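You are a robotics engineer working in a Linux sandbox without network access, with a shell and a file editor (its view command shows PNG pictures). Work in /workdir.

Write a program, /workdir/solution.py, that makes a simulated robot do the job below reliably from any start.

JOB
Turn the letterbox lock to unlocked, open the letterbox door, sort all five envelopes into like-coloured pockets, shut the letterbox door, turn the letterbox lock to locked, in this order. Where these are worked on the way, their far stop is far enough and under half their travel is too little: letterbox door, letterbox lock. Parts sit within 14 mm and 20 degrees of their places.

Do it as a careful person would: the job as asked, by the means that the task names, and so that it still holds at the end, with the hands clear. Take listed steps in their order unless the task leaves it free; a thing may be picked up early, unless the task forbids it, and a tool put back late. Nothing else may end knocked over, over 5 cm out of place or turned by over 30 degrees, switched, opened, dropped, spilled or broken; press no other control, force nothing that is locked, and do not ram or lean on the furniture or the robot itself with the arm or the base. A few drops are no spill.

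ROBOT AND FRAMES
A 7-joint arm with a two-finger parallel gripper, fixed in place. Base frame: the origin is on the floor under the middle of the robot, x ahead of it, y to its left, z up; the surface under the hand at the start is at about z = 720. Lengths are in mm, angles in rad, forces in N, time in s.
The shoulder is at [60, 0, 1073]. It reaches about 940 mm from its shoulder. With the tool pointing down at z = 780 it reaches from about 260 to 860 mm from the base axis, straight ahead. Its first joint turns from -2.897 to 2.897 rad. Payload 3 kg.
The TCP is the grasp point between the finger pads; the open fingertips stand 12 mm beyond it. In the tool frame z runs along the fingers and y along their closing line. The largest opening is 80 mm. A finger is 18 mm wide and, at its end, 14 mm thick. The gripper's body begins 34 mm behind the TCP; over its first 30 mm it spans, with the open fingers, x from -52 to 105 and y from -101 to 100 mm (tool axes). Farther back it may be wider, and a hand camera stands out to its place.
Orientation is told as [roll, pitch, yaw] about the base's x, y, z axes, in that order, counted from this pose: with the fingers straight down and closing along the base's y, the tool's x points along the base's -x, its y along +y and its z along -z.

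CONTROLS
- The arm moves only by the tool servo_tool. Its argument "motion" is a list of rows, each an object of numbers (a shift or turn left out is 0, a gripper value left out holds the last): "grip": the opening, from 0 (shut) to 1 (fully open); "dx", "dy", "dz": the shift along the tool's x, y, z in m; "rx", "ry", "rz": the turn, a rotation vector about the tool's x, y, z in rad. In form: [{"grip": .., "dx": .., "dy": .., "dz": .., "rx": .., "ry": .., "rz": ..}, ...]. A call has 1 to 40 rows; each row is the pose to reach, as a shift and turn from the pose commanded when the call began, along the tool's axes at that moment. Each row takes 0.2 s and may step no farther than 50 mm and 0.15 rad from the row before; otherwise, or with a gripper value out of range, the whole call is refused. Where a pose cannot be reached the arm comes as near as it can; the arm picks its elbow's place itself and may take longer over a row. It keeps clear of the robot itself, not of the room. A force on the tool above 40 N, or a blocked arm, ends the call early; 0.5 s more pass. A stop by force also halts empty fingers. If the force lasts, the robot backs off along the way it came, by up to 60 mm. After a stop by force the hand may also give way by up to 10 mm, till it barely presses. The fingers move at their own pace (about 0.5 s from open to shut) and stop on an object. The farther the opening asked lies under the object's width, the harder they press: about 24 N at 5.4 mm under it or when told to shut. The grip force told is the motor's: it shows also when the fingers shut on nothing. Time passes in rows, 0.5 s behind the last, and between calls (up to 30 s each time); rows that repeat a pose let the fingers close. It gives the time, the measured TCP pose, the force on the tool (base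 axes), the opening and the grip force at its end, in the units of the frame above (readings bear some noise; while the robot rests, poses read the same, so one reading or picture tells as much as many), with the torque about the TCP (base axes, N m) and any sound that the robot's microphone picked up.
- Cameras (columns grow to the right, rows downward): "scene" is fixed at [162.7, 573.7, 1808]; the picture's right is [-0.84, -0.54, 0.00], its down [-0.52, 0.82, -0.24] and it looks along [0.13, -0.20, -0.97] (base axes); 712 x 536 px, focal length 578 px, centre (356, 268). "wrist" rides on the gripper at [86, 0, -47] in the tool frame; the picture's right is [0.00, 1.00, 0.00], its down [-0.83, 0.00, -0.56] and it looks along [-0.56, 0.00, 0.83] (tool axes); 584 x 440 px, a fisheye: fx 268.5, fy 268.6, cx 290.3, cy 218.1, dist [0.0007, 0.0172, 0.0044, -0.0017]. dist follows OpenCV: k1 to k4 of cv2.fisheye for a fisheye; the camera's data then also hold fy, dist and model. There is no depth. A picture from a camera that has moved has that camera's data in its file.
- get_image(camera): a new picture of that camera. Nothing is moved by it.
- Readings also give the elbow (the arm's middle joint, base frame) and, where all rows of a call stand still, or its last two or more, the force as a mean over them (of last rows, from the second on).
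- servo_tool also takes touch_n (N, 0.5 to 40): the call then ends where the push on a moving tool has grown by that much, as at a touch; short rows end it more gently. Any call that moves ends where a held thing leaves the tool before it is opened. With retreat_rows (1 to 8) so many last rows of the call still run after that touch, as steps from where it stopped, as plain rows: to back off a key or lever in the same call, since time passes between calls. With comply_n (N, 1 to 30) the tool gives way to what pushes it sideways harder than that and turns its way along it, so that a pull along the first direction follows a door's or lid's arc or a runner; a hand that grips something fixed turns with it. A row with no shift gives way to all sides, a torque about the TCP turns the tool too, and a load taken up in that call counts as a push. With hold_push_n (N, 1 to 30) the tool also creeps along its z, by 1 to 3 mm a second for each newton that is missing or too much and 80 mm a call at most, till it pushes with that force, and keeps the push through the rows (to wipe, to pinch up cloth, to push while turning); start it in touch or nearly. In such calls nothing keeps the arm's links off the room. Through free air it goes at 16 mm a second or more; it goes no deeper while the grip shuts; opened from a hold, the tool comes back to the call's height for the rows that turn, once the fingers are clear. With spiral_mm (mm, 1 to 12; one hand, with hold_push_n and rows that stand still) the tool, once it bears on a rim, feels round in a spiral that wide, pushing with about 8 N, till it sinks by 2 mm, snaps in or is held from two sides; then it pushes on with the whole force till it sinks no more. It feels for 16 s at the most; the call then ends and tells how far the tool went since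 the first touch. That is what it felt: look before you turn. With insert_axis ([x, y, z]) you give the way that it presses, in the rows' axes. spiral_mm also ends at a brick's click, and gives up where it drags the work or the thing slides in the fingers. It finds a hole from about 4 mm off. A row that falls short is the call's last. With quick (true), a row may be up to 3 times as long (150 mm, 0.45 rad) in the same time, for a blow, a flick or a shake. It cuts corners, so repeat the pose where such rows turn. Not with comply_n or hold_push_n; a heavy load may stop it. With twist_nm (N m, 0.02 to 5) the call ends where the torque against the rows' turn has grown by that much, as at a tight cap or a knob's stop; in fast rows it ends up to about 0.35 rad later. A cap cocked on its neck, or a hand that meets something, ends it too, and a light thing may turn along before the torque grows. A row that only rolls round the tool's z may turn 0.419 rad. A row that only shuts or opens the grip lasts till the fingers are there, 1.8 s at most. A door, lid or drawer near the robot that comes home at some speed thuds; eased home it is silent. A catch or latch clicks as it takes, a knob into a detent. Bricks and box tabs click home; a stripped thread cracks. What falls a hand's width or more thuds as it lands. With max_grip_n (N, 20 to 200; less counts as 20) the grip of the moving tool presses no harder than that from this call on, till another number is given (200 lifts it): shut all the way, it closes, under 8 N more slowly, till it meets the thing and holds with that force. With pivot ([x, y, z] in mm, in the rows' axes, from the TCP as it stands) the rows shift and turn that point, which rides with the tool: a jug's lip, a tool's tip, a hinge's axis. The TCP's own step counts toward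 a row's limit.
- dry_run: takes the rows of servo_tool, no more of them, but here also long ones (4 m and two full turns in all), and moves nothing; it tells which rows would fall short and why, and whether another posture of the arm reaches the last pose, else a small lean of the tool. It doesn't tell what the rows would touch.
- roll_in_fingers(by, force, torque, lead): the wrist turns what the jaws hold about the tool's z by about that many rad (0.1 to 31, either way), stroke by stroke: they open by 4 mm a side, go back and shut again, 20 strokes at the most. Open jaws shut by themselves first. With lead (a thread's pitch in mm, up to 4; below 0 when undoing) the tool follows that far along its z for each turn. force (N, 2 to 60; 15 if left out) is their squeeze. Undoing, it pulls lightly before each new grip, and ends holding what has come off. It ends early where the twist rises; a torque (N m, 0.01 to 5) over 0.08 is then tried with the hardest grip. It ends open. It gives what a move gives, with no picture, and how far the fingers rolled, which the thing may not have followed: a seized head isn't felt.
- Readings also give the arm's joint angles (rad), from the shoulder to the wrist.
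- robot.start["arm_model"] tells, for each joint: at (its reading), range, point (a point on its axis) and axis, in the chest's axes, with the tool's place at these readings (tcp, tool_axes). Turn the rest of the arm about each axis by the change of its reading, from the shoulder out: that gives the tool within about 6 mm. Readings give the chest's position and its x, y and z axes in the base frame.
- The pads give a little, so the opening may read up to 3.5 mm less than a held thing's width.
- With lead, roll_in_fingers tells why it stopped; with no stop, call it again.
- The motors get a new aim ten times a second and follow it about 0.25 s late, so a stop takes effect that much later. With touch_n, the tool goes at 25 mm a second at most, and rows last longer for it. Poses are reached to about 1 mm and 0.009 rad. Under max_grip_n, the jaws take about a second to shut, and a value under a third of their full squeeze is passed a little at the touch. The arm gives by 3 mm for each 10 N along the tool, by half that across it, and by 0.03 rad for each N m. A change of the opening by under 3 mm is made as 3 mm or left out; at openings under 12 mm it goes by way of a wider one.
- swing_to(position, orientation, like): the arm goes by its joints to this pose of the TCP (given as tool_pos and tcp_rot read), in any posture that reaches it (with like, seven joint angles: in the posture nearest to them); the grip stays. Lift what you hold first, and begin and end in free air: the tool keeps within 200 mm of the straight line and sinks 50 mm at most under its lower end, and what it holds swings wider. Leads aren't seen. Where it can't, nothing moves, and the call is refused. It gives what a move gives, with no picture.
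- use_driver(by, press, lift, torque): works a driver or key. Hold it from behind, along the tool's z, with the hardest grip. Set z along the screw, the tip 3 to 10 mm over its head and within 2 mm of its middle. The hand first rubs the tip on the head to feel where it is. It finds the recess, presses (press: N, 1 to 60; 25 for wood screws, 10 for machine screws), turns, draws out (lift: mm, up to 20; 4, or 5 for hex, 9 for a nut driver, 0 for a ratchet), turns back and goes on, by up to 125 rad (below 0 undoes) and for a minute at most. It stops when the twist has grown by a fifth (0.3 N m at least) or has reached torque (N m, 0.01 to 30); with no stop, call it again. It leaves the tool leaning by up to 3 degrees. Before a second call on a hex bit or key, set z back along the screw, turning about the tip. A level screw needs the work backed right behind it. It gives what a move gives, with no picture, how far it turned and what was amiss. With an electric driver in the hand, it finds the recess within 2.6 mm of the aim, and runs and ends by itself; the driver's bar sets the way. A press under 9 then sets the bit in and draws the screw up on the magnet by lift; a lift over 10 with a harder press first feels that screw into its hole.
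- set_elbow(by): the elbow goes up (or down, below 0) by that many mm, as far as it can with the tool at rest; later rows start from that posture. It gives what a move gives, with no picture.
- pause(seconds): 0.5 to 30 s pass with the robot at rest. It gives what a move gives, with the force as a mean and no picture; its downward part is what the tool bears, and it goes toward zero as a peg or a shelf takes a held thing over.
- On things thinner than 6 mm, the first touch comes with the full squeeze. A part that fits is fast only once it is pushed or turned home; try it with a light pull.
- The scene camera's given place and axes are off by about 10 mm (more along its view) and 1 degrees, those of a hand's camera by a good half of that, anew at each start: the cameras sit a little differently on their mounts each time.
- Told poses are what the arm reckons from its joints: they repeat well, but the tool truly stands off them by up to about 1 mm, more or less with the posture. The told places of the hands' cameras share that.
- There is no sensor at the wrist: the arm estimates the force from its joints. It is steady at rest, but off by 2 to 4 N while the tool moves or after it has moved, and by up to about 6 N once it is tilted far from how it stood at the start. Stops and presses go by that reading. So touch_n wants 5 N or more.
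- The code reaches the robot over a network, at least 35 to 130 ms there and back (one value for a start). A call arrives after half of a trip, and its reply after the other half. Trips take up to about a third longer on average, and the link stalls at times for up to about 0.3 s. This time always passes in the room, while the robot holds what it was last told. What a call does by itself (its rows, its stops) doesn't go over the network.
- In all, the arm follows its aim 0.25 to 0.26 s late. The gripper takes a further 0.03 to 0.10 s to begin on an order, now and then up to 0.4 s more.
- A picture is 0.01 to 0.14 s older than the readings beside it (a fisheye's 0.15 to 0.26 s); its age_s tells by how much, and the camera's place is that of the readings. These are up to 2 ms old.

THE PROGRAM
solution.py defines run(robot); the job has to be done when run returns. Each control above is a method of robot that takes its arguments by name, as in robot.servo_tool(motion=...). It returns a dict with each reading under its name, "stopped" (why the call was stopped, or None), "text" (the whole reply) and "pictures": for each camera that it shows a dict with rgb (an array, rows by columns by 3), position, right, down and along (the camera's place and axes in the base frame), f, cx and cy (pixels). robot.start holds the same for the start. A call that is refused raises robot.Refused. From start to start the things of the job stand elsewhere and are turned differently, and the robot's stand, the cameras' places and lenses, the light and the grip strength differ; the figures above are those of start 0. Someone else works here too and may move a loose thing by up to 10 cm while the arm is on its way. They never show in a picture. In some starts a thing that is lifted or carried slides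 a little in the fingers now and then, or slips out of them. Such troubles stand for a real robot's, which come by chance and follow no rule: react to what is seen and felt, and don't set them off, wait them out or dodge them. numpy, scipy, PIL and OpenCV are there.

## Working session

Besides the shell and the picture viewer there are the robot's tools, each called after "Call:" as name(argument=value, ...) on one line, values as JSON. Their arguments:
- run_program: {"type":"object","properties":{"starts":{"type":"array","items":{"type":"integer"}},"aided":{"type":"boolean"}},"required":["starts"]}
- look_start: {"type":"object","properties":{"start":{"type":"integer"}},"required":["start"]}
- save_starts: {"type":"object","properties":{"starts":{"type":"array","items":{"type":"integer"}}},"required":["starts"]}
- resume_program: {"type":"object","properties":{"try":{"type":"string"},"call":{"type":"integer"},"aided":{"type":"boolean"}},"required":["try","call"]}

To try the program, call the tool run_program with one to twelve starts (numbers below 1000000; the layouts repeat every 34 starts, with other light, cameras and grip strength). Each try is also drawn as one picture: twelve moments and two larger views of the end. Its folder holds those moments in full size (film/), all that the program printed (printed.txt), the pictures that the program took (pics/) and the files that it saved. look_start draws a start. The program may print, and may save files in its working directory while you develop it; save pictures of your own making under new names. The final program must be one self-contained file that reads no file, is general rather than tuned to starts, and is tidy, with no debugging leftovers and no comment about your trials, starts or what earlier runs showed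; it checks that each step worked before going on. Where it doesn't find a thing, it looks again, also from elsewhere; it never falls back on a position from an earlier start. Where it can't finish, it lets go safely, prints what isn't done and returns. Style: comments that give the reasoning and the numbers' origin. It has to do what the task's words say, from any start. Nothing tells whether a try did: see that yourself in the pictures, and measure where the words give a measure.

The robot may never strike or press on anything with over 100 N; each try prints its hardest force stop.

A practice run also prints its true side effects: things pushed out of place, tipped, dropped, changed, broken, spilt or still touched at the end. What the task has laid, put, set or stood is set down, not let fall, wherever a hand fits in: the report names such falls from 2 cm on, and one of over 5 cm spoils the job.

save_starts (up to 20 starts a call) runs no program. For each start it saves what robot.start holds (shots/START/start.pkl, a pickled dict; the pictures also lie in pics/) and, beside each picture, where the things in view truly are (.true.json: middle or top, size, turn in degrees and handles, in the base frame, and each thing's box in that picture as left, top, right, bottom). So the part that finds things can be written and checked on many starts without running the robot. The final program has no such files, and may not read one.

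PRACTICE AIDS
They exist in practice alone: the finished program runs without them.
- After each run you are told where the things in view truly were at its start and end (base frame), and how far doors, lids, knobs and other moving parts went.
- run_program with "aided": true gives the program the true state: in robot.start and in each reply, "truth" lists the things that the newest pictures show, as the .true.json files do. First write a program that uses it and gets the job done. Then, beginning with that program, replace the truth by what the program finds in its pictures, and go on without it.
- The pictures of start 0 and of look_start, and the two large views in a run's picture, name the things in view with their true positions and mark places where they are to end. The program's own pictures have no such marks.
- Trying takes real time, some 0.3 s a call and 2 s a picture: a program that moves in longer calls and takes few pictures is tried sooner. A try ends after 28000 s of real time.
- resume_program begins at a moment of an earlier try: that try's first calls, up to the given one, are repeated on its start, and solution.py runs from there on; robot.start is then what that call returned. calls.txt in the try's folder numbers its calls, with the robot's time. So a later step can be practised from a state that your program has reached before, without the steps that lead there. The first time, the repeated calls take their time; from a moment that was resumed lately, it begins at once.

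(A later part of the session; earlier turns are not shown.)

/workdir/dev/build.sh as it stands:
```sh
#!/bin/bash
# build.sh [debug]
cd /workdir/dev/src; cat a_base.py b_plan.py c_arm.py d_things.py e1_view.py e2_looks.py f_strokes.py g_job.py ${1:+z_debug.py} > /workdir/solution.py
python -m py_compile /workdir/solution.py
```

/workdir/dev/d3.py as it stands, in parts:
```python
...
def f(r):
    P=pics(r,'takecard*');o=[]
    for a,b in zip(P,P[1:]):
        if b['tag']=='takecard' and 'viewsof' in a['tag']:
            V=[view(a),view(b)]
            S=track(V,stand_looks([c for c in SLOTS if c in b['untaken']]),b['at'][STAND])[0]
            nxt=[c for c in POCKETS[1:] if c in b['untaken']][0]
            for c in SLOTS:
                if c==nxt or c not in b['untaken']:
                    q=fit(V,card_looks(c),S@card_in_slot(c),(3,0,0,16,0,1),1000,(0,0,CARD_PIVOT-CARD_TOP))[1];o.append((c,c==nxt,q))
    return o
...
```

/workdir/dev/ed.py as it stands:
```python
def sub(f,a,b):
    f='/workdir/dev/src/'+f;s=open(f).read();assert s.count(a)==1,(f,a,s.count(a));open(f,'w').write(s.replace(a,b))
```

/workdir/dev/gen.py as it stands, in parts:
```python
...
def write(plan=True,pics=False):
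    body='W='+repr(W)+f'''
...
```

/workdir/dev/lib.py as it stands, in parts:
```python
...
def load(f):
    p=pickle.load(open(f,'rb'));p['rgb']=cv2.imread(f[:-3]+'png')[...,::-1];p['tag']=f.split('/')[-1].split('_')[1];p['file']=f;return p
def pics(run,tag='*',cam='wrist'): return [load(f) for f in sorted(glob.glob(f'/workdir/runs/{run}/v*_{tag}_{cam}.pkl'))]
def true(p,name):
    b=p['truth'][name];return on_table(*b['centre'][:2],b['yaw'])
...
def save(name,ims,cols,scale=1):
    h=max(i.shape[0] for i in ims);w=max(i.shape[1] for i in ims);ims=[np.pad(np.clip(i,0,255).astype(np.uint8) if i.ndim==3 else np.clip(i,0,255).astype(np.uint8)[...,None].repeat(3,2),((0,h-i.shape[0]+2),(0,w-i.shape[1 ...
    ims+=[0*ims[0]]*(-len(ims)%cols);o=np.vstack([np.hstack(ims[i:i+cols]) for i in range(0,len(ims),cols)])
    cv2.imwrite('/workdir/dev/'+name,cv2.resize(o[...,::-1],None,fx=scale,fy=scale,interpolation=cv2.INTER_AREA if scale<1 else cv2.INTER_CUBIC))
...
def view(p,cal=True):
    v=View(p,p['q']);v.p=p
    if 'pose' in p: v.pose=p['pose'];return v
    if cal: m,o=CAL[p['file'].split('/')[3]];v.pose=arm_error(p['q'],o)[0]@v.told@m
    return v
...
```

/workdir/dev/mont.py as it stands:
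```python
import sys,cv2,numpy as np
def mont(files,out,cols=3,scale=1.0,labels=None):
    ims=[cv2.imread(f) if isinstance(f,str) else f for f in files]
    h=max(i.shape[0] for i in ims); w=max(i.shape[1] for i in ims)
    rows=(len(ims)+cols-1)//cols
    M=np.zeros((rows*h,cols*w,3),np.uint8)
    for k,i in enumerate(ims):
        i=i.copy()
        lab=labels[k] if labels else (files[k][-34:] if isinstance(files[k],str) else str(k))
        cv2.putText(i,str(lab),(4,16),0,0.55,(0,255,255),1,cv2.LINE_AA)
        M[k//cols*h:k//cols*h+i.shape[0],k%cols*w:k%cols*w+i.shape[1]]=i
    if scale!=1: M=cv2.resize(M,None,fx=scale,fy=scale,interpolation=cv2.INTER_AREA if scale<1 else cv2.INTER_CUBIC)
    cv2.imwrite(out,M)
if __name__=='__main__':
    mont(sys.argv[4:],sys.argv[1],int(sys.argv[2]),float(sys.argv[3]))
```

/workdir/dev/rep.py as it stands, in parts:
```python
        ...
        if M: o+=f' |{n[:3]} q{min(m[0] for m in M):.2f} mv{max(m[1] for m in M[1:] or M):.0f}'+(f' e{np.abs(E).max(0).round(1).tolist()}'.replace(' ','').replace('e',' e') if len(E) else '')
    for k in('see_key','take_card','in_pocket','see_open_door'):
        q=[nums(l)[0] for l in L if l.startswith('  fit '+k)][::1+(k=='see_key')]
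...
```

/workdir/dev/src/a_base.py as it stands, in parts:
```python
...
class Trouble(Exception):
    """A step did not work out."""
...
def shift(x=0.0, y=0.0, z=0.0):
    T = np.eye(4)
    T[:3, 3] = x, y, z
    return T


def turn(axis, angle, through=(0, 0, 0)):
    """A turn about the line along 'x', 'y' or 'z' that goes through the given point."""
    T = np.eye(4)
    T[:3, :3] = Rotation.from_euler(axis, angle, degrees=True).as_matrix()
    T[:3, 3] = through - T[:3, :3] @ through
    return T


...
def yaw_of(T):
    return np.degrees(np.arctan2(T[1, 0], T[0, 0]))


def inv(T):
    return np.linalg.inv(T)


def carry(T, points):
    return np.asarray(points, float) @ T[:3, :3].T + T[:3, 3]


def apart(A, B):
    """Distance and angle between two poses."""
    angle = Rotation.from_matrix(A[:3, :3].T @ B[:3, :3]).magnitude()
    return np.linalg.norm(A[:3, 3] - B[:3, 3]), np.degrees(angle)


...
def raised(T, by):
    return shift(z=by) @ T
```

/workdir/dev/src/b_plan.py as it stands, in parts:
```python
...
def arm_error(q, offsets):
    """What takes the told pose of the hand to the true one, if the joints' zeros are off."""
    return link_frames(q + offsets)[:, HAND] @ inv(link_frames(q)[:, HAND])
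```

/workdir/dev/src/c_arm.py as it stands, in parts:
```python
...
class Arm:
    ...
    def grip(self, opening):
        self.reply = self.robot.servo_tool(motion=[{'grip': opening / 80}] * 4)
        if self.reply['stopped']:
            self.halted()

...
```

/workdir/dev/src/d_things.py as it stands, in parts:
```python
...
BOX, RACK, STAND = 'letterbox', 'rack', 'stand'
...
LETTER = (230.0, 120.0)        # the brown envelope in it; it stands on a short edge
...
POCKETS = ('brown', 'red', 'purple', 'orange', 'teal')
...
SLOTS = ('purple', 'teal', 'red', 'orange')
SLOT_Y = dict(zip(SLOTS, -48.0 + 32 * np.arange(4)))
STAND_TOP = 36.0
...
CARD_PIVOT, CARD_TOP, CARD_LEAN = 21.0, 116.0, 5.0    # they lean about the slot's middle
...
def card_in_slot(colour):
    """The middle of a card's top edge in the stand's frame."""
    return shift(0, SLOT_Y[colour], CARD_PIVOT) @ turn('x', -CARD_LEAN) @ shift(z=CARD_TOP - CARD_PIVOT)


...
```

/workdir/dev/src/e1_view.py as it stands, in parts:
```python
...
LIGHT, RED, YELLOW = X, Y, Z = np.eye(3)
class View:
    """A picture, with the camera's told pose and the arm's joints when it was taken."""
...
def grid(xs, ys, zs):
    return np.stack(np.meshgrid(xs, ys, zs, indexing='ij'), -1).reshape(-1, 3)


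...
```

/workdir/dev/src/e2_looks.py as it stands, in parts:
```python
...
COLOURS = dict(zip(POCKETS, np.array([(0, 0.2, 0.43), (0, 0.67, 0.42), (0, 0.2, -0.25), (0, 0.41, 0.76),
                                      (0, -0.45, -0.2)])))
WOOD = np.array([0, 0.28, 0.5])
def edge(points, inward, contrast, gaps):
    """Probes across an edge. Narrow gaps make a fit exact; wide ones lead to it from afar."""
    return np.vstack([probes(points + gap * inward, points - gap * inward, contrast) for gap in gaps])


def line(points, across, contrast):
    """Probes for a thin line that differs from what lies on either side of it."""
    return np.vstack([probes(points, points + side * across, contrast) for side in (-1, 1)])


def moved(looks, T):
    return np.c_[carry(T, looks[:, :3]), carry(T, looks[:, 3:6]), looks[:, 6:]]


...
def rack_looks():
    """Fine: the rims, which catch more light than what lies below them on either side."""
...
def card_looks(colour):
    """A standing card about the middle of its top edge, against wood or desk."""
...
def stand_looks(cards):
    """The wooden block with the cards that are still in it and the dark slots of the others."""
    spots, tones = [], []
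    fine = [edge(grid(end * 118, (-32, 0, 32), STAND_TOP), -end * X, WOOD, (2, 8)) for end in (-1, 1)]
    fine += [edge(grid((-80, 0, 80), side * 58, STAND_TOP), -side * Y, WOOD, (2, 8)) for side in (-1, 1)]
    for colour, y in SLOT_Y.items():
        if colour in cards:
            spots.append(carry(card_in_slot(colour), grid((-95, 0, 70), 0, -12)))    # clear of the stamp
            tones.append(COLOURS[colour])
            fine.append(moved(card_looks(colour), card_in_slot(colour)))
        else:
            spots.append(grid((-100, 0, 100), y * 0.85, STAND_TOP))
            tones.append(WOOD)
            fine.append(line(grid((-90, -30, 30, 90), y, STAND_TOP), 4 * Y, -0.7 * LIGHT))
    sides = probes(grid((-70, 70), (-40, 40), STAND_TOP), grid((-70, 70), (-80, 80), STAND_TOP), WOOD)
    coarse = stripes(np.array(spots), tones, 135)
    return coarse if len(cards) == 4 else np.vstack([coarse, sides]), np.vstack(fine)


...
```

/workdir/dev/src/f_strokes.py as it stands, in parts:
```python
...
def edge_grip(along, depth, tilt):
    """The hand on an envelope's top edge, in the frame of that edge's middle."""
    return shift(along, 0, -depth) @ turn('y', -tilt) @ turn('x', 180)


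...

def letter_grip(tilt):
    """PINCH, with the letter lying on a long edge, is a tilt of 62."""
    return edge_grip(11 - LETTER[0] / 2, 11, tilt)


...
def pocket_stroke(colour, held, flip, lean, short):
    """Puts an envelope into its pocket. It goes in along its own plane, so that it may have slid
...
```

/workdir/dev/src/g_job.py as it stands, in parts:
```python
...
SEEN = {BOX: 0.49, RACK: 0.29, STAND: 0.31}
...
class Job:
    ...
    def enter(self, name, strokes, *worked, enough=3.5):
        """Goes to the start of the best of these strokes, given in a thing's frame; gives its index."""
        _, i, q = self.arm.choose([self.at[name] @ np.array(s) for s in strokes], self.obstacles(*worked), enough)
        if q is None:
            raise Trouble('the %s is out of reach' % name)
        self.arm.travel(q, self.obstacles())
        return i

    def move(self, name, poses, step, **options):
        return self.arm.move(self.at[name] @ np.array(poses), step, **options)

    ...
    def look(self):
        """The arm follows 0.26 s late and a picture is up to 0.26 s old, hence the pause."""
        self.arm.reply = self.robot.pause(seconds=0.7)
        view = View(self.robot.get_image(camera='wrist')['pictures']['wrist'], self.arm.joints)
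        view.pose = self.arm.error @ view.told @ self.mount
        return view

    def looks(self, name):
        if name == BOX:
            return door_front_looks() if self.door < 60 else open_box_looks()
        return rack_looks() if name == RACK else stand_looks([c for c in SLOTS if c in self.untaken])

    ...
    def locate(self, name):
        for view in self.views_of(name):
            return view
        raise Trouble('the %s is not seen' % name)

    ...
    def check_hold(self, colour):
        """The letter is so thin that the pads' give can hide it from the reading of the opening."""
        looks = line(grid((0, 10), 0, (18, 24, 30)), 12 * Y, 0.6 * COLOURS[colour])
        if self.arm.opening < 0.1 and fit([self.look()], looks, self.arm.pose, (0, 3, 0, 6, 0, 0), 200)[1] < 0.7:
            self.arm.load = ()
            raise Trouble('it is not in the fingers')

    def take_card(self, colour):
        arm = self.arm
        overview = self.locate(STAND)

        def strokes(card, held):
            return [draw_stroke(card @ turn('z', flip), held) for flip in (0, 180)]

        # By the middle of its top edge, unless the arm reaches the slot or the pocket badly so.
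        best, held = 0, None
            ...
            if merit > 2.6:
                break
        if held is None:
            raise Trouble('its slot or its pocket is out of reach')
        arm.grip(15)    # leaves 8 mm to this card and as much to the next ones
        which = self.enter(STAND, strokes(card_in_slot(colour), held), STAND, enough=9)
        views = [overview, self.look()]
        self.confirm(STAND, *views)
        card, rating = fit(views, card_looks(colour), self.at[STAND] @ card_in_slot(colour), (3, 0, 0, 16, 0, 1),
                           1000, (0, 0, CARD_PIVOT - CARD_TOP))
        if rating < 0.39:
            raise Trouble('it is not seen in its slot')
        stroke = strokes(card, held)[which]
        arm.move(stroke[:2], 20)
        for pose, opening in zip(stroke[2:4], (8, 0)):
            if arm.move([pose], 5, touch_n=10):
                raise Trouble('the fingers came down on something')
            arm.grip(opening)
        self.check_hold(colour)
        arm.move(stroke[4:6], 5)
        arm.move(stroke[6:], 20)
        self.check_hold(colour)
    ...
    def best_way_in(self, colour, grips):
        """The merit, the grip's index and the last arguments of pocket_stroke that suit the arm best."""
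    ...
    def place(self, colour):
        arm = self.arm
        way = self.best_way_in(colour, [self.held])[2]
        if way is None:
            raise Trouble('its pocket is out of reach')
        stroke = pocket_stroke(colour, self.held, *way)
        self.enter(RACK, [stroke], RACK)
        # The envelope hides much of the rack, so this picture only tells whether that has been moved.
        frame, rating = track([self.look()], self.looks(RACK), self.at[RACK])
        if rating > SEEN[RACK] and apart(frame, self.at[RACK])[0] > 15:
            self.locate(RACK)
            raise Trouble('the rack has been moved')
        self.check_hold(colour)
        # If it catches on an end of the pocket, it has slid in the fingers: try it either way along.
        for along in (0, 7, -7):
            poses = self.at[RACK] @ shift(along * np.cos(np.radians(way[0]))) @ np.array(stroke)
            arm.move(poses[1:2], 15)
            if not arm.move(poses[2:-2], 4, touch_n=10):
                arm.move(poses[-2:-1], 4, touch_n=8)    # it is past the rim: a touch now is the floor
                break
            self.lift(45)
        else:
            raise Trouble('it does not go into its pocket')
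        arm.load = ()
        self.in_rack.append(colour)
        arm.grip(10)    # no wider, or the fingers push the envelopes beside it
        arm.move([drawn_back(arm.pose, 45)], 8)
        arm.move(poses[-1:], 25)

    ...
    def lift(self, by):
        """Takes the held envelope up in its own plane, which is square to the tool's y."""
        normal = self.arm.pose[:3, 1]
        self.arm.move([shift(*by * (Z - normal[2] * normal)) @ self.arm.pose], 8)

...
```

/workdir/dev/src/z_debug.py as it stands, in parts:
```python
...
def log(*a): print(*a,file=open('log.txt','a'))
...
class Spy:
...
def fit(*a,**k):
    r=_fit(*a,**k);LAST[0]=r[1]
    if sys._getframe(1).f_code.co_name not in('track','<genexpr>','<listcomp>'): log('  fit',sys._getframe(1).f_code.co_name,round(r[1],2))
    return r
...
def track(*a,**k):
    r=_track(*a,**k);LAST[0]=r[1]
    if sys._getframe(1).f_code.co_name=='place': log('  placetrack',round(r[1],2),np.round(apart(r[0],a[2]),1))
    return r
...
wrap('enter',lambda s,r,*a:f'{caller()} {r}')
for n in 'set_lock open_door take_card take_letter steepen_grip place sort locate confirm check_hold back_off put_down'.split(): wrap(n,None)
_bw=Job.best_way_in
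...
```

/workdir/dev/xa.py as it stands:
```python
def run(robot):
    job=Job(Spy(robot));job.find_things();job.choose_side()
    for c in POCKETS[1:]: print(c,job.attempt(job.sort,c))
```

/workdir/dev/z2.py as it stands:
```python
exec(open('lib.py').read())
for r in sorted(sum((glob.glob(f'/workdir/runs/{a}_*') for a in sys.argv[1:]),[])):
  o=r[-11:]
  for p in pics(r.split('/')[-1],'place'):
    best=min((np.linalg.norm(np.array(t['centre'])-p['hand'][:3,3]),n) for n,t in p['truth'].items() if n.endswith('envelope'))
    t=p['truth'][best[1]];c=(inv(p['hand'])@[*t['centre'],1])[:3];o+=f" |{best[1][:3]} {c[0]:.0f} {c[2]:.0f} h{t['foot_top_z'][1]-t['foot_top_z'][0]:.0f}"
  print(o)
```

```bash
cd /workdir/dev; python rep.py 043 | grep -v "calibrate err" | cut -c1-200 | grep -v "stopped in row 10: touch"; python z2.py 043 | cut -c1-200; grep -n "rack" ../runs/043_start59/log.txt | cut -c1-120 | head; grep -n -B3 -A8 "moved$\|been moved" ../runs/043_start59/log.txt | cut -c1-130 | head -40
```

```text
043_start54 |let q0.60 mv4 e[1.4,2.9,1.3,1.4] |rac q0.41 mv2 e[0.8,2.1,0.0,0.8] |sta q0.40 mv2 e[1.6,1.4,0.0,0.5] _key0.86 card0.60 cket0.81 door0.89 keys -0.0 90.0 90.0 94.4 90.0 1.1
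     STOP place.move.f stopped in row 16: touch [-1.4, -2.5, 2.2] [414.8, 437.5, 912.4]
     STOP place.move.f stopped in row 14: touch [0.6, 0.9, 0.8] [415.2, 439.1, 913.5]
043_start55 |let q0.66 mv6 e[1.7,1.1,1.1,1.0] |rac q0.49 mv2 e[1.1,2.3,0.0,0.2] |sta q0.44 mv3 e[1.8,1.7,0.0,0.9] _key0.89 card0.52 cket0.68 door0.88 keys -2.3 90.0 89.5 89.7 90.0 0.3
     STOP take_card.move.f stopped in row 4: the held thing left the tool [1.4, 0.2, 0.0] [450.7, 283.5, 912.9]
     TROUBLE  take_card it slipped out of the fingers 0.52
043_start56 |let q0.62 mv7 e[2.3,3.4,1.2,1.3] |rac q0.49 mv1 e[1.8,1.1,0.0,0.8] |sta q0.43 mv3 e[2.5,3.7,0.0,0.9] _key0.88 card0.62 cket0.83 door0.81 keys -0.2 87.1 86.2 86.4 86.2 2.9
043_start57 |let q0.60 mv4 e[1.4,2.1,1.4,1.4] |rac q0.41 mv4 e[1.0,3.6,0.0,0.4] |sta q0.38 mv2 e[1.4,2.0,0.0,0.4] _key0.89 card0.54 cket0.75 door0.90 keys 0.0 89.0 90.0 88.7 89.2 2.2
043_start58 |let q0.64 mv7 e[1.3,2.6,1.3,1.4] |rac q0.43 mv4 e[1.5,1.4,0.0,1.2] |sta q0.42 mv2 e[2.8,0.7,0.0,0.9] _key0.91 card0.60 cket0.88 door0.86 keys 0.4 88.7 89.8 89.2 88.6 1.7
043_start59 |let q0.65 mv5 e[1.4,1.8,2.2,1.1] |rac q0.49 mv74 e[5.2,2.6,0.0,0.5] |sta q0.41 mv4 e[4.4,3.6,0.0,0.4] _key0.92 card0.55 cket0.92 door0.84 keys -0.3 89.7 89.3 89.2 89.9 -0.1
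     TROUBLE  place the rack has been moved 0.49
043_start60 |let q0.57 mv4 e[1.0,3.5,2.4,1.9] |rac q0.48 mv1 e[2.6,3.1,0.0,0.3] |sta q0.42 mv3 e[1.7,3.4,0.0,1.0] _key0.90 card0.65 cket0.77 door0.82 keys -1.5 91.0 89.9 89.8 88.8 0.9
043_start61 |let q0.57 mv4 e[2.1,2.8,1.6,1.4] |rac q0.51 mv1 e[0.9,2.7,0.0,0.5] |sta q0.41 mv4 e[2.6,2.0,0.0,0.8] _key0.91 card0.58 cket0.79 door0.80 keys 0.5 88.2 88.3 87.7 88.0 1.7
043_start62 |let q0.59 mv6 e[2.1,1.9,0.8,0.8] |rac q0.41 mv3 e[1.5,2.9,0.0,0.7] |sta q0.42 mv2 e[2.1,1.5,0.0,0.4] _key0.89 card0.48 cket0.78 door0.90 keys -0.4 89.9 90.4 91.1 90.5 -0.0
     REFUSED swing_to it found no way there; nothing moved
043_start63 |let q0.56 mv7 e[1.4,1.5,1.2,1.5] |rac q0.38 mv4 e[2.3,2.8,0.0,1.5] |sta q0.45 mv4 e[2.5,2.4,0.0,0.9] _key0.89 card0.58 cket0.52 door0.86 keys -0.2 89.4 90.0 88.4 91.7 0.9
043_start64 |let q0.66 mv6 e[1.4,2.4,1.0,1.2] |rac q0.44 mv6 e[2.8,2.6,0.0,1.1] |sta q0.43 mv9 e[3.1,9.9,0.0,0.7] _key0.93 card0.56 cket0.89 door0.89 keys -0.1 88.6 88.7 87.1 89.5 1.3
043_start65 |let q0.64 mv5 e[2.1,3.0,2.1,0.9] |rac q0.47 mv1 e[1.3,2.5,0.0,0.4] |sta q0.44 mv3 e[2.5,1.8,0.0,1.0] _key0.81 card0.60 cket0.74 door0.90 keys 0.3 90.3 89.1 89.3 89.8 0.7
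043_start54 |red 0 31 h110 |pur -1 30 h110 |ora 2 30 h110 |tea -3 31 h110 |bro 84 87 h156
043_start55 |red -1 31 h110 |pur -3 31 h110 |ora 4 31 h110 |tea -3 30 h111 |bro 106 53 h155
043_start56 |red 0 31 h109 |pur -3 30 h111 |ora -4 31 h110 |tea -4 31 h110 |bro 55 101 h154
043_start57 |red 3 31 h110 |pur -3 31 h110 |ora -0 31 h111 |tea -2 31 h110 |bro 36 113 h156
043_start58 |red -1 31 h109 |pur 4 30 h110 |ora -3 31 h110 |tea -4 31 h110 |bro 84 82 h158
043_start59 |red 4 31 h109 |red 4 31 h110 |pur 3 31 h111 |ora 47 31 h110 |tea -1 31 h110 |bro 81 83 h157
043_start60 |red 4 31 h110 |pur -2 31 h110 |ora -2 30 h110 |tea -2 31 h110 |bro 109 50 h152
043_start61 |red -1 30 h111 |pur 3 31 h108 |ora -1 31 h110 |tea -1 31 h110 |bro 53 101 h154
043_start62 |red 1 31 h110 |pur -2 31 h110 |ora -2 31 h110 |tea -3 31 h111 |bro 107 52 h157
043_start63 |red 2 31 h110 |pur -4 32 h108 |ora -5 30 h110 |tea -4 31 h109 |bro 106 49 h155
043_start64 |red 3 31 h111 |pur -4 31 h110 |ora 0 32 h110 |tea -2 32 h109 |bro 81 82 h159
043_start65 |red 2 31 h110 |pur 0 31 h108 |ora 49 31 h108 |tea -4 31 h108 |bro 103 51 h155
22:  measure rack q0.69 moved 38.9 err[ 5.2 -0.7  0. ] 0.2 door 0.0
68:  placetrack 0.61 [69.9  2.1]
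70:  measure rack q0.49 moved 74.5 err[ 2.6 -2.6  0. ] 0.5 door 112.0
71:TROUBLE  place the rack has been moved 0.49
75:  placetrack 0.52 [1.1 0.1]
78:  measure rack q0.69 moved 1.4 err[ 2.3 -1.6  0. ] 0.3 door 112.0
89:  placetrack 0.41 [1.9 0.3]
91:  measure rack q0.61 moved 1.0 err[ 1.4 -1.1  0. ] 0.3 door 112.0
102:  placetrack 0.22 [0.2 1.2]
104:  measure rack q0.51 moved 1.1 err[ 1.1 -0.2  0. ] 0.4 door 112.0
68-  placetrack 0.61 [69.9  2.1]
69-look v22_place-locate-viewsof t270 op1.6 box[489.0, 601.0, 866.0] -32.0 0 door 112.0 lock 89.3
70-  measure rack q0.49 moved 74.5 err[ 2.6 -2.6  0. ] 0.5 door 112.0
71:TROUBLE  place the rack has been moved 0.49
72-  way red 3.6 (0, (0, 7, 0))
73-  enter place 0
74-look v23_place t274 op1.6 box[489.0, 601.0, 866.0] -32.0 0 door 112.0 lock 89.3
75-  placetrack 0.52 [1.1 0.1]
76-STOP place.move.f stopped in row 10: the force on the tool changed by as much as was asked; the commanded pose now lie [0.1, -1
77-look v24_inpocket-viewsof t291 op79.4 box[489.0, 601.0, 866.0] -32.0 0 door 112.0 lock 89.3
78-  measure rack q0.69 moved 1.4 err[ 2.3 -1.6  0. ] 0.3 door 112.0
79-  fit in_pocket 0.92
```

```bash
cd /workdir/dev; cat > d5.py <<'E'
exec(open('lib.py').read())
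from multiprocessing import Pool
def f(r):
    o=[];rng=np.random.default_rng(len(r)+int(r[-2:]))
    for p in pics(r,'place'):
        v=view(p);F=p['at'][RACK];L=rack_looks()
        fr,q=track([v],L,F);row=[5-len(p['untaken']),q,*apart(fr,F)]
        for d in(10,32,80):
            a=rng.uniform(0,6.28) if d!=32 else np.pi/2*rng.choice([-1,1]);G=F@shift(d*np.cos(a),d*np.sin(a))@turn('z',rng.uniform(-3,3))
            fr,q=track([v],L,G);row+=[q,apart(fr,G)[0],apart(fr,F)[0]]
        o.append(row)
    return o
R=[d.split('/')[-1] for d in sorted(glob.glob('/workdir/runs/04[23]*')) if '59' not in d]
with Pool(2) as p: O=np.array(sum(p.map(f,R),[]))
np.save('d5.npy',O);np.set_printoptions(precision=2)
for k in range(1,6):
    A=O[O[:,0]==k];print(k,len(A),'q',np.percentile(A[:,1],[0,10,50]),'off',np.percentile(A[:,2],[50,90,100]),'ang',A[:,3].max().round(1))
    for i,d in enumerate((10,32,80)):
        B=A[:,4+3*i:7+3*i];m=B[:,1]<6;print('    d',d,'missed',m.sum(),B[m,0],'found',(B[:,2]<7).sum())
E
time python d5.py; grep -n "stand" ../runs/043_start64/log.txt | cut -c1-110
```

```text
1 23 q [0.45 0.48 0.57] off [0.85 2.18 3.4 ] ang 0.4
    d 10 missed 0 [] found 23
    d 32 missed 0 [] found 22
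    d 80 missed 0 [] found 22
2 23 q [0.32 0.4  0.51] off [0.84 2.34 3.85] ang 1.0
    d 10 missed 0 [] found 23
    d 32 missed 0 [] found 23
    d 80 missed 0 [] found 23
3 23 q [0.25 0.33 0.38] off [1.22 2.56 3.36] ang 1.1
    d 10 missed 0 [] found 23
    d 32 missed 0 [] found 19
    d 80 missed 0 [] found 19
4 23 q [0.25 0.28 0.33] off [1.72 2.88 9.12] ang 1.8
    d 10 missed 0 [] found 23
    d 32 missed 0 [] found 22
    d 80 missed 0 [] found 22
5 22 q [0.21 0.23 0.29] off [2.13 7.3  8.47] ang 1.2
    d 10 missed 1 [0.39] found 19
    d 32 missed 0 [] found 17
    d 80 missed 0 [] found 18
24:  measure stand q0.50 moved 16.9 err[ 1.2 -2.8  0. ] 0.7 door 0.0
60:  measure stand q0.43 moved 1.6 err[-0.4 -2.8  0. ] 0.6 door 112.0
63:  measure stand q0.47 moved 2.3 err[-0.5 -0.8  0. ] 0.7 door 112.0
73:  measure stand q0.51 moved 3.5 err[ 2.1 -2.6  0. ] 0.0 door 112.0
76:  measure stand q0.54 moved 0.8 err[ 1.6 -3.   0. ] -0.1 door 112.0
86:  measure stand q0.66 moved 1.8 err[ 1.8 -3.3  0. ] -0.1 door 112.0
89:  measure stand q0.64 moved 2.5 err[ 3.1 -1.7  0. ] 0.2 door 112.0
99:  measure stand q0.52 moved 3.1 err[ 1.8 -1.3  0. ] 0.3 door 112.0
102:  measure stand q0.51 moved 8.8 err[ 1.  -9.9  0. ] 0.4 door 112.0
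132:  measure stand q0.80 moved 1.7 err[ 0.4 -1.1  0. ] 0.5 door 112.0
real	2m42.616s
user	5m7.214s
sys	0m8.031s
```

```bash
cd /workdir/dev; cat > d6.py <<'E'
exec(open('lib.py').read())
for r in sorted(glob.glob('/workdir/runs/04[23]*')):
    r=r.split('/')[-1];o=[]
    for f in sorted(glob.glob(f'/workdir/runs/{r}/v*_takecard_wrist.pkl')):
        p=pickle.load(open(f,'rb'));S=true(p,'letter stand')
        o.append('/'.join('%.0f'%(carry(inv(S),p['truth'][c+' envelope']['centre'])[1]-SLOT_Y[c]) for c in SLOTS if c in p['untaken']))
    print(r[4:],*o,end=' | ')
E
python d6.py; grep -c . ../runs/043_start64/log.txt; grep -n "^look" ../runs/043_start64/log.txt | sed -n '30,36p' | cut -c1-60
```

```text
start25 4/3/3/4 3/3/3 4/-3 4 | start40 3/3/3/3 3/3/3 3/4 3/4 3/4 3/4 3/4 | start43 4/3/4/4 4/3/4 3/4 3 | start44 3/3/3/3 3/3/3 3/3 3 | start45 3/4/3/4 4/4/4 4/4 3 | start47 3/3/3/4 4/4/4 4/4 4 | start48 4/3/4/4 3/3/3 3/3 3 2 | start49 3/3/4/4 3/3/3 4/3 -1 | start50 3/4/4/4 3/4/4 3/3 4 | start51 3/4/4/3 3/3/3 3/3 3 | start52 3/3/3/3 4/3/4 3/4 3 | start53 3/3/3/3 3/4/4 3/3 3 | start54 3/3/3/3 3/3/3 3/3 4 | start55 4/4/3/3 4/4/3 3/-1 3/2 3 | start56 3/3/3/2 3/3/2 3/3 4 | start57 3/4/3/3 3/3/3 3/4 3 | start58 3/3/3/3 4/4/3 4/3 4 | start59 3/3/3/2 3/3/4 2/2 4 | start60 3/3/3/4 3/3/3 3/4 3 | start61 4/3/3/3 3/4/3 4/4 4 | start62 3/3/3/3 3/3/3 4/-1 4 | start63 4/4/4/4 3/3/3 3/3 3 | start64 3/3/3/3 3/3/3 3/3 -2 | start65 3/3/3/4 3/3/3 3/3 4 | 162
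93:look v29_place t348 op1.5 box[437.0, 646.0, 866.0] -50.0 
95:look v30_inpocket-viewsof t365 op79.8 box[437.0, 646.0, 8
98:look v31_takecard-locate-viewsof t371 op79.8 box[437.0, 6
101:look v32_takecard t377 op14.8 box[437.0, 646.0, 866.0] -
106:look v33_place t396 op1.5 box[437.0, 646.0, 866.0] -50.0
108:look v34_inpocket-viewsof t414 op80.0 box[437.0, 646.0, 
111:look v35_takeletter-locate-viewsof t426 op80.0 box[437.0
```

```bash
cd /workdir/dev; cat > d7.py <<'E'
exec(open('lib.py').read())
from multiprocessing import Pool
def wood(cards,mode):
    fine = [edge(grid(end * 118, (-32, 0, 32), STAND_TOP), -end * X, WOOD, (2, 8)) for end in (-1, 1)]
    fine += [edge(grid((-80, 0, 80), side * 58, STAND_TOP), -side * Y, WOOD, (2, 8)) for side in (-1, 1)]
    for colour, y in SLOT_Y.items():
        if colour not in cards: fine.append(line(grid((-90, -30, 30, 90), y, STAND_TOP), 4 * Y, -0.7 * LIGHT))
        elif mode==1:
            c=0.8*(COLOURS[colour]-WOOD)
            fine.append(line(grid((-90,-30,30,90),y,STAND_TOP+6),7*Y,c))
    return np.vstack(fine)
def f(r):
    o=[];rng=np.random.default_rng(int(r[-2:]));P=pics(r,'takecard*')
    for a,b in zip(P,P[1:]):
        if b['tag']=='takecard' and 'viewsof' in a['tag']:
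            cards=[c for c in SLOTS if c in b['untaken']];T=true(b,'letter stand');old=stand_looks(cards)
            G=T@shift(*rng.uniform(-8,8,2))@turn('z',rng.uniform(-2,2));row=[len(cards)]
            for L in(old,(old[0],wood(cards,0)),(old[0],wood(cards,1))):
                for V in([view(a)],[view(a),view(b)]):
                    F,q=track(V,L,G);D=inv(T)@F;row+=[q,D[0,3],D[1,3],yaw_of(D)]
            o.append(row)
    return o
R=[d.split('/')[-1] for d in sorted(glob.glob('/workdir/runs/04[23]*'))][::2]+['043_start64','042_start49','041_start25','041_start26','041_start29']
with Pool(2) as p: O=np.array(sum(p.map(f,R),[]))
np.set_printoptions(precision=2)
for k in(4,3,2,1):
    A=O[O[:,0]==k]
    for i in range(6):
        B=A[:,1+4*i:5+4*i];print(k,len(A),['old','wood','wood+'][i//2],i%2+1,'q',np.percentile(B[:,0],[0,50]),'mean',B[:,1:].mean(0),'max',np.abs(B[:,1:]).max(0))
E
time python d7.py
```

```text
4 17 old 1 q [0.41 0.43] mean [-0.08 -0.35  0.41] max [2.76 4.01 0.99]
4 17 old 2 q [0.44 0.46] mean [-0.48  0.3   0.37] max [2.61 3.36 0.91]
4 17 wood 1 q [0.67 0.77] mean [ 0.2  16.26  1.56] max [ 2.69 21.08  2.8 ]
4 17 wood 2 q [0.67 0.69] mean [ 0.37 13.41  0.67] max [ 2.37 17.23  1.54]
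4 17 wood+ 1 q [0.4  0.46] mean [ 0.21  1.35 -0.02] max [ 5.   15.91  0.68]
4 17 wood+ 2 q [0.33 0.39] mean [-0.03  0.13  0.03] max [2.64 2.89 0.89]
3 14 old 1 q [0.42 0.46] mean [ 0.94 -0.98  0.14] max [4.23 2.6  0.88]
3 14 old 2 q [0.46 0.51] mean [-0.02 -1.4   0.06] max [2.24 2.99 0.8 ]
3 14 wood 1 q [0.54 0.58] mean [0.6  9.28 1.03] max [ 2.54 18.43  3.2 ]
3 14 wood 2 q [0.52 0.57] mean [ 0.52 -0.98  0.19] max [2.54 2.81 1.07]
3 14 wood+ 1 q [0.5  0.55] mean [ 0.12 -0.35  0.06] max [2.37 2.24 0.78]
3 14 wood+ 2 q [0.55 0.58] mean [ 0.12 -0.24  0.12] max [1.87 2.04 0.88]
2 14 old 1 q [0.45 0.66] mean [ 1.13 -1.65 -0.02] max [3.13 3.36 0.6 ]
2 14 old 2 q [0.47 0.64] mean [ 0.8  -0.63  0.02] max [3.46 2.78 0.61]
2 14 wood 1 q [0.76 0.78] mean [ 0.97 -0.18  0.16] max [2.7  2.2  1.03]
2 14 wood 2 q [0.78 0.79] mean [ 0.88 -0.1   0.18] max [2.73 2.34 0.99]
2 14 wood+ 1 q [0.62 0.73] mean [0.84 0.22 0.09] max [2.04 2.4  0.93]
2 14 wood+ 2 q [0.62 0.73] mean [ 0.94 -0.18  0.01] max [2.24 2.39 1.12]
1 15 old 1 q [0.52 0.82] mean [ 0.6  -1.21  0.03] max [2.37 3.23 0.62]
1 15 old 2 q [0.51 0.83] mean [ 0.39 -2.14  0.04] max [1.47 9.86 0.65]
1 15 wood 1 q [0.89 0.92] mean [ 0.61 -0.67  0.09] max [2.88 2.88 0.58]
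1 15 wood 2 q [0.9  0.92] mean [ 0.43 -0.65  0.09] max [2.5  2.68 0.55]
1 15 wood+ 1 q [0.82 0.89] mean [ 0.61 -0.39  0.08] max [2.72 2.64 0.65]
1 15 wood+ 2 q [0.85 0.89] mean [ 0.45 -0.42  0.09] max [2.58 2.79 0.66]
real	1m32.804s
user	2m48.576s
sys	0m1.767s
```

```bash
cd /workdir/dev; cat > p1.py <<'E'
from ed import sub
sub('e2_looks.py','''    """The wooden block with the cards that are still in it and the dark slots of the others."""''',
'''    """The wooden block with the cards that are still in it and the dark slots of the others. Once
    a card has been drawn, the rest may have tipped the other way, so only their feet count."""''')
sub('e2_looks.py','''            fine.append(moved(card_looks(colour), card_in_slot(colour)))
''','''            fine.append(line(grid((-90, -30, 30, 90), y, STAND_TOP + 6), 7 * Y, 0.8 * (COLOURS[colour] - WOOD)))
            if len(cards) == len(SLOTS):
                fine.append(moved(card_looks(colour), card_in_slot(colour))[::2])
''')
sub('f_strokes.py','''def letter_grip(tilt):
    """PINCH, with the letter lying on a long edge, is a tilt of 62."""
    return edge_grip(11 - LETTER[0] / 2, 11, tilt)
''','''def tipping_stroke(card):
    """Tips a card over to the stand's +y by dragging its top edge with a shut finger's tip, which
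    stands 12 mm beyond the TCP. The arm gives enough to press 1.5 mm too low."""
    at = shift(*card[:3, 3]) @ turn('z', yaw_of(card)) @ shift(0, 7, 12 - 1.5) @ turn('x', 180)
    over = at @ shift(y=-15)
    return [raised(at, 100), raised(at, 12), at, over, raised(over, 100)]


def letter_grip(tilt):
    """PINCH, with the letter lying on a long edge, is a tilt of 62. On the way out of the box the
    letter creeps about 2 mm along."""
    return edge_grip(9 - LETTER[0] / 2, 11, tilt)
''')
sub('g_job.py','''        card, rating = fit(views, card_looks(colour), self.at[STAND] @ card_in_slot(colour), (3, 0, 0, 16, 0, 1),
                           1000, (0, 0, CARD_PIVOT - CARD_TOP))
        if rating < 0.39:
            raise Trouble('it is not seen in its slot')
        stroke = strokes(card, held)[which]
''','''        self.part_cards(colour, views)
        stroke = strokes(self.see_card(colour, views), held)[which]
''')
sub('g_job.py','''    def take_card(self, colour):''','''    def see_card(self, colour, views):
        card, rating = fit(views, card_looks(colour), self.at[STAND] @ card_in_slot(colour), (3, 0, 0, 16, 0, 1),
                           1000, (0, 0, CARD_PIVOT - CARD_TOP))
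        if rating < 0.39:
            raise Trouble('the %s one is not seen in its slot' % colour)
        return card

    def part_cards(self, colour, views):
        """A card that has tipped back against the one behind it leaves no gap for a finger."""
        for pair in zip(SLOTS, SLOTS[1:]):
            if colour in pair and set(pair) <= set(self.untaken):
                behind, card = (inv(self.at[STAND]) @ self.see_card(c, views) for c in pair)
                if card[1, 3] - behind[1, 3] < 22:
                    self.arm.grip(0)
                    self.enter(STAND, [tipping_stroke(card)], STAND)
                    self.move(STAND, tipping_stroke(card), 6)
                    raise Trouble('the %s and the %s one lean together' % pair)

    def take_card(self, colour):''')
sub('g_job.py','''        way = self.best_way_in(colour, [self.held])[2]
        if way is None:
            raise Trouble('its pocket is out of reach')
        stroke = pocket_stroke(colour, self.held, *way)
        self.enter(RACK, [stroke], RACK)
        # The envelope hides much of the rack, so this picture only tells whether that has been moved.
        frame, rating = track([self.look()], self.looks(RACK), self.at[RACK])
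        if rating > SEEN[RACK] and apart(frame, self.at[RACK])[0] > 15:
            self.locate(RACK)
            raise Trouble('the rack has been moved')
        self.check_hold(colour)
        # If it catches on an end of the pocket, it has slid in the fingers: try it either way along.
        for along in (0, 7, -7):
            poses = self.at[RACK] @ shift(along * np.cos(np.radians(way[0]))) @ np.array(stroke)
            arm.move(poses[1:2], 15)
            if not arm.move(poses[2:-2], 4, touch_n=10):
                arm.move(poses[-2:-1], 4, touch_n=8)    # it is past the rim: a touch now is the floor
                break
            self.lift(45)
        else:
            raise Trouble('it does not go into its pocket')
''','''        for measured in (False, True):
            way = self.best_way_in(colour, [self.held])[2]
            if way is None:
                raise Trouble('its pocket is out of reach')
            stroke = pocket_stroke(colour, self.held, *way)
            self.enter(RACK, [stroke], RACK)
            # The envelopes hide much of the rack from here: enough is seen to tell that it is still
            # in its place, but a new place is measured from higher up.
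            if measured or apart(track([self.look()], self.looks(RACK), self.at[RACK])[0], self.at[RACK])[0] < 6:
                break
            self.locate(RACK)
        self.check_hold(colour)
        # If it catches on an end of the pocket, it has slid in the fingers: try it either way along.
        for along in (0, -7, 7, -14):
            poses = self.at[RACK] @ shift(along * np.cos(np.radians(way[0]))) @ np.array(stroke)
            arm.move(poses[1:2], 15)
            if not arm.move(poses[2:-2], 4, touch_n=10):
                arm.move(poses[-2:-1], 4, touch_n=8)    # it is past the rim: a touch now is the floor
                break
            self.lift(45)
        else:
            self.lift(45)
            self.locate(RACK)
            raise Trouble('it does not go into its pocket')
''')
sub('z_debug.py',"place sort locate","place sort part_cards locate")
E
python p1.py; sed -i "s/'see_key','take_card'/'see_key','see_card'/" rep.py
cat > d7.py <<'E'
exec(open('lib.py').read())
from multiprocessing import Pool
def f(r):
    o=[];rng=np.random.default_rng(int(r[-2:]));P=pics(r,'takecard*')[:10]
    for a,b in zip(P,P[1:]):
        if b['tag']=='takecard' and 'viewsof' in a['tag'] or r[:3]=='041' and len(o)<2 and len(a['untaken'])==4:
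            cards=[c for c in SLOTS if c in b['untaken']];T=true(b,'letter stand');L=stand_looks(cards)
            G=T@shift(*rng.uniform(-8,8,2))@turn('z',rng.uniform(-2,2));row=[len(cards)]
            for V in([view(a)],[view(a),view(b)]):
                F,q=track(V,L,G);D=inv(T)@F;row+=[q,D[0,3],D[1,3],yaw_of(D)]
            g=[];nxt=[c for c in POCKETS[1:] if c in cards][0]
            for pair in zip(SLOTS,SLOTS[1:]):
                if nxt in pair and set(pair)<=set(cards):
                    R=[fit(V,card_looks(c),F@card_in_slot(c),(3,0,0,16,0,1),1000,(0,0,CARD_PIVOT-CARD_TOP)) for c in pair]
                    g.append('%.0f(%.2f)'%((inv(F)@R[1][0])[1,3]-(inv(F)@R[0][0])[1,3],min(R[0][1],R[1][1])))
            if g: print(r[4:],*g,end=' | ',flush=True)
            o.append(row)
    return o
R=[d.split('/')[-1] for d in sorted(glob.glob('/workdir/runs/04[23]*'))]+['041_start25','041_start26','041_start29','041_start41']
with Pool(2) as p: O=np.array(sum(p.map(f,R),[]))
np.set_printoptions(precision=2);print()
for k in(4,3,2,1):
    A=O[O[:,0]==k]
    for i in range(2):
        B=A[:,1+4*i:5+4*i];print(k,len(A),i+1,'q',np.percentile(B[:,0],[0,50]),'mean',B[:,1:].mean(0),'max',np.abs(B[:,1:]).max(0))
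E
time python d7.py; grep -n "" ../runs/041_start25/calls.txt | sed -n '150,200p' | cut -c1-60 | grep -n "get_image" 
```

```text
start25 33(0.68) 29(0.67) | start45 33(0.64) 29(0.64) | start45 31(0.58) | start25 30(0.61) | start47 33(0.58) 29(0.58) | start40 33(0.60) 29(0.60) | start47 30(0.57) | start40 30(0.57) | start48 32(0.64) 29(0.64) | start48 30(0.64) | start43 33(0.62) 29(0.62) | start43 30(0.62) | start49 33(0.60) 29(0.60) | start44 33(0.63) 29(0.63) | start49 30(0.63) | start44 30(0.59) | start50 31(0.60) 32(0.60) | start54 33(0.63) 29(0.63) | start54 30(0.60) | start50 30(0.59) | start55 33(0.65) 29(0.65) | start51 30(0.61) 31(0.67) | start55 30(0.67) | start51 31(0.61) | start52 33(0.65) 29(0.67) | start56 34(0.62) 29(0.64) | start52 30(0.65) | start56 30(0.62) | start57 33(0.60) 29(0.59) | start53 33(0.59) 29(0.60) | start57 30(0.57) | start53 30(0.55) | start58 33(0.65) 29(0.60) | start62 33(0.56) 29(0.56) | start58 30(0.60) | start62 30(0.57) | start59 33(0.65) 29(0.65) | start63 34(0.68) 29(0.69) | start59 28(0.54) | start63 30(0.66) | start60 33(0.65) 29(0.65) | start64 33(0.67) 29(0.69) | start60 30(0.66) | start64 30(0.60) | start61 33(0.61) 29(0.61) | start65 33(0.64) 29(0.67) | start61 30(0.58) | start65 30(0.60) | start25 33(0.65) 29(0.65) | start25 21(0.41) | start26 33(0.67) 29(0.67) | start26 20(0.44) | start29 33(0.68) 29(0.70) | start29 20(0.42) | start41 33(0.64) 29(0.68) | start41 20(0.42) | 
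4 28 1 q [0.39 0.47] mean [-0.32  0.43  0.53] max [3.31 4.48 1.2 ]
4 28 2 q [0.4  0.46] mean [-0.55  0.58  0.44] max [3.44 3.93 0.98]
3 28 1 q [0.46 0.54] mean [-0.04 -0.02  0.11] max [2.8  2.76 0.86]
3 28 2 q [0.29 0.58] mean [0.07 0.15 0.17] max [2.77 3.22 1.13]
2 27 1 q [0.62 0.72] mean [0.59 0.56 0.1 ] max [2.04 2.4  0.93]
2 27 2 q [0.62 0.72] mean [0.68 0.27 0.07] max [2.24 2.39 1.12]
1 24 1 q [0.82 0.88] mean [0.58 0.14 0.15] max [2.72 2.64 0.65]
1 24 2 q [0.85 0.89] mean [0.37 0.09 0.14] max [2.58 2.79 0.66]
1:150:150 252.3 s get_image
12:161:161 273.2 s get_image
22:171:171 290.7 s get_image
29:178:178 300.4 s get_image
34:183:183 306.9 s get_image
38:187:187 311.8 s get_image
43:192:192 317.8 s get_image
48:197:197 324.4 s get_image
real	1m2.568s
user	1m52.322s
sys	0m2.028s
```

```bash
cd /workdir/dev; cat xh.py | head -40; cat xb.sh; grep -n "calibrate" ../runs/041_start25/log.txt | tail -1; ls ../runs/041_start25/*.pkl | sed -n '20,26p'; sed -n '168,174p' ../runs/041_start25/calls.txt
```

```text
# ---- experiment harness (appended after z_debug)
def setup(robot,door=0,untaken=(),in_rack=('red','purple','brown')):
    r=Spy(robot);j=Job(r);r.get_image(camera='scene')
    for n,k in((BOX,'letterbox'),(RACK,'sorting rack'),(STAND,'letter stand')):
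        if k in TRUTH: j.at[n]=on_table(*TRUTH[k]['centre'][:2],TRUTH[k]['yaw'])
    j.door=door;j.untaken=list(untaken);j.in_rack=list(in_rack);j.side=-1
    return j
NP=[0]
def snap(j,tag,*names):
    p=j.robot.get_image(camera='wrist')['pictures']['wrist'];cv2.imwrite(f'x{NP[0]:02d}.png',p['rgb'][...,::-1]);NP[0]+=1
    print(tag,[(TRUTH[n]['centre'],TRUTH[n].get('yaw'),TRUTH[n].get('tilt')) for n in names],'op',j.arm.opening,'F',j.arm.reply.get('wrist_force'))
def goto(j,path,*worked):
    m,i,q=j.arm.choose(path,j.obstacles(*worked),9);print('merit',round(m,1),i);j.arm.travel(q,j.obstacles());return path[i]
def rows(j,poses,grips=None,**o):
    arm=j.arm;R=[]
    for i,T in enumerate(poses):
        D=inv(arm.ordered)@T;r=dict(zip(('dx','dy','dz','rx','ry','rz'),map(float,[*D[:3,3]/1000,*Rotation.from_matrix(D[:3,:3]).as_rotvec()])))
        if grips is not None: r['grip']=float(grips[i])/80
        R.append(r)
    arm.reply=j.robot.servo_tool(motion=R,**o)
    if arm.reply['stopped']: print('STOP',arm.reply['stopped'][:70]);arm.ordered=arm.told
    else: arm.ordered=poses[-1]
def pad(y,z,tilt,op): return shift(0,y,z)@turn('x',tilt+180)@shift(0,-op/2,-12)
def cardf(j,E,flip=0):
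    j.robot.get_image(camera='wrist');return on_table(*TRUTH[E]['centre'][:2],TRUTH[E]['yaw']+flip)@shift(y=55)
def st(j,tag,F,E):
    j.arm.reply=j.robot.pause(seconds=.5)
    p=j.robot.get_image(camera='wrist')['pictures']['wrist'];cv2.imwrite(f'x{NP[0]:02d}.png',p['rgb'][...,::-1]);NP[0]+=1
    t=TRUTH[E];print(tag,(inv(F)@[*t['centre'],1])[:3].round(),t['tilt'],t['yaw'],'op',j.arm.opening,'F',j.arm.reply['wrist_force'],'dz %.1f'%(j.arm.told[2,3]-j.arm.ordered[2,3]))
def home(j,door=112):
    j.at.update({BOX:on_table(404,589,-35),RACK:on_table(594,335,137),STAND:on_table(544,95,-54)})
#!/bin/bash
cd /workdir/dev; ./build.sh debug; cat xh.py $1 >> ../solution.py
20:  calibrate err[-1.3 -1.5  0.1] -0.4 mount[-2.2  2.6 15.1] offs[ 0.  -0.1 -0.1  0.3  0.1  0.3  0. ]
../runs/041_start25/v19_takecard-locate-viewsof_wrist.pkl
../runs/041_start25/v20_takecard_wrist.pkl
../runs/041_start25/v21_place_wrist.pkl
../runs/041_start25/v22_inpocket-viewsof_wrist.pkl
../runs/041_start25/v23_takecard-locate-viewsof_wrist.pkl
../runs/041_start25/v24_takecard-locate-viewsof_wrist.pkl
../runs/041_start25/v25_takecard-locate-viewsof_wrist.pkl
168 288.3 s servo_tool
169 289.3 s swing_to
170 290.6 s pause
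171 290.7 s get_image
172 292.9 s servo_tool
173 294.5 s swing_to
174 296.0 s swing_to
```

```bash
cd /workdir/dev; python - <<'E'
from ed import sub
sub('g_job.py','behind[1, 3] < 22','behind[1, 3] < 25')
sub('f_strokes.py','shift(0, 7, 12 - 1.5)','shift(0, 5, 12 - 1.5)')
E
cat > mkres.py <<'E'
"""mkres.py RUN N 'code' : experiment that restores the Job from a logged view"""
exec(open('lib.py').read())
p=load(glob.glob(f'/workdir/runs/{sys.argv[1]}/v{int(sys.argv[2]):02d}_*.pkl')[0])
import re
v=View(p,p['q']);err=p['hand']@inv(p['T'])
L=open(f'/workdir/runs/{sys.argv[1]}/log.txt').read();offs=np.radians(np.array(re.findall(r'offs\[(.*?)\]',L)[-1].split(),float)/10)
mount=inv(arm_error(p['q'],offs)[0]@v.told)@p['pose']
open('xa.py','w').write(f'''
def run(robot):
    j=Job(Spy(robot));j.mount=np.array({mount.tolist()});j.arm.offsets=np.array({offs.tolist()})
    j.at={{k:np.array(v) for k,v in { {k:v.tolist() for k,v in p['at'].items()} }.items()}}
    j.door={p['door']};j.key=90;j.untaken={p['untaken']};j.in_rack=[c for c in POCKETS if c not in j.untaken];j.side={p['side']}
'''+''.join('    '+l+'\n' for l in sys.argv[3].split('\n')))
E
python mkres.py 041_start25 22 "print(j.attempt(j.sort,'purple'));print(j.attempt(j.sort,'orange'))"; ./xb.sh xa.py
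```

```text
(no output)
```

Call:
resume_program(try="041_start25", call=171, aided=true)

```text
start 25: the program ran to its end; ended at 445 s after 93 calls; force stops 0; side effects: none; picture: runs/044_start25/film.png
truly, at the start (base frame, mm): letterbox door middle [467.0, 564.0, 858.0], turned to 0.0 degrees (shut 0.0, open 112.0); sorting rack middle [679.0, 372.0, 776.0], turned -166.0 degrees; red envelope middle [536.0, 158.0, 781.0], turned -56.0 degrees; purple envelope middle [483.0, 123.0, 781.0], turned -56.0 degrees; orange envelope middle [563.0, 176.0, 781.0], turned -56.0 degrees; teal envelope middle [509.0, 140.0, 781.0], turned -56.0 degrees; black key middle [512.0, 526.0, 863.0], turned 59.0 degrees; letterbox middle [490.0, 602.0, 866.0], turned -31.0 degrees; letter stand middle [520.0, 147.0, 738.0], turned -56.0 degrees
truly, at the end (base frame, mm): letterbox lock middle [279.0, 516.0, 855.0], turned to 87.9 degrees (shut 0.0, open 90.0); letterbox door middle [323.0, 557.0, 858.0], turned to 112.0 degrees (shut 0.0, open 112.0); sorting rack middle [679.0, 372.0, 776.0], turned -166.0 degrees; brown envelope middle [499.0, 604.0, 832.0], turned -122.0 degrees; red envelope middle [673.0, 388.0, 796.0], turned -166.0 degrees; purple envelope middle [680.0, 357.0, 806.0], turned -166.0 degrees; orange envelope middle [689.0, 326.0, 816.0], turned -166.0 degrees; teal envelope middle [511.0, 141.0, 781.0], turned -57.0 degrees; letterbox middle [489.0, 602.0, 866.0], turned -32.0 degrees; letter stand middle [521.0, 148.0, 738.0], turned -57.0 degrees; rubber stamp middle [778.0, 120.0, 759.0], turned -57.0 degrees
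truly, parts that move: letterbox door turns from 0 (shut) to 112 (open) degrees: 0 at the start, 0 to 112 on the way, 112 at the end; letterbox lock turns from 0 (shut) to 90 (open) degrees: 87.9 at the start, 87.9 to 87.9 on the way, 87.9 at the end
None
None
```

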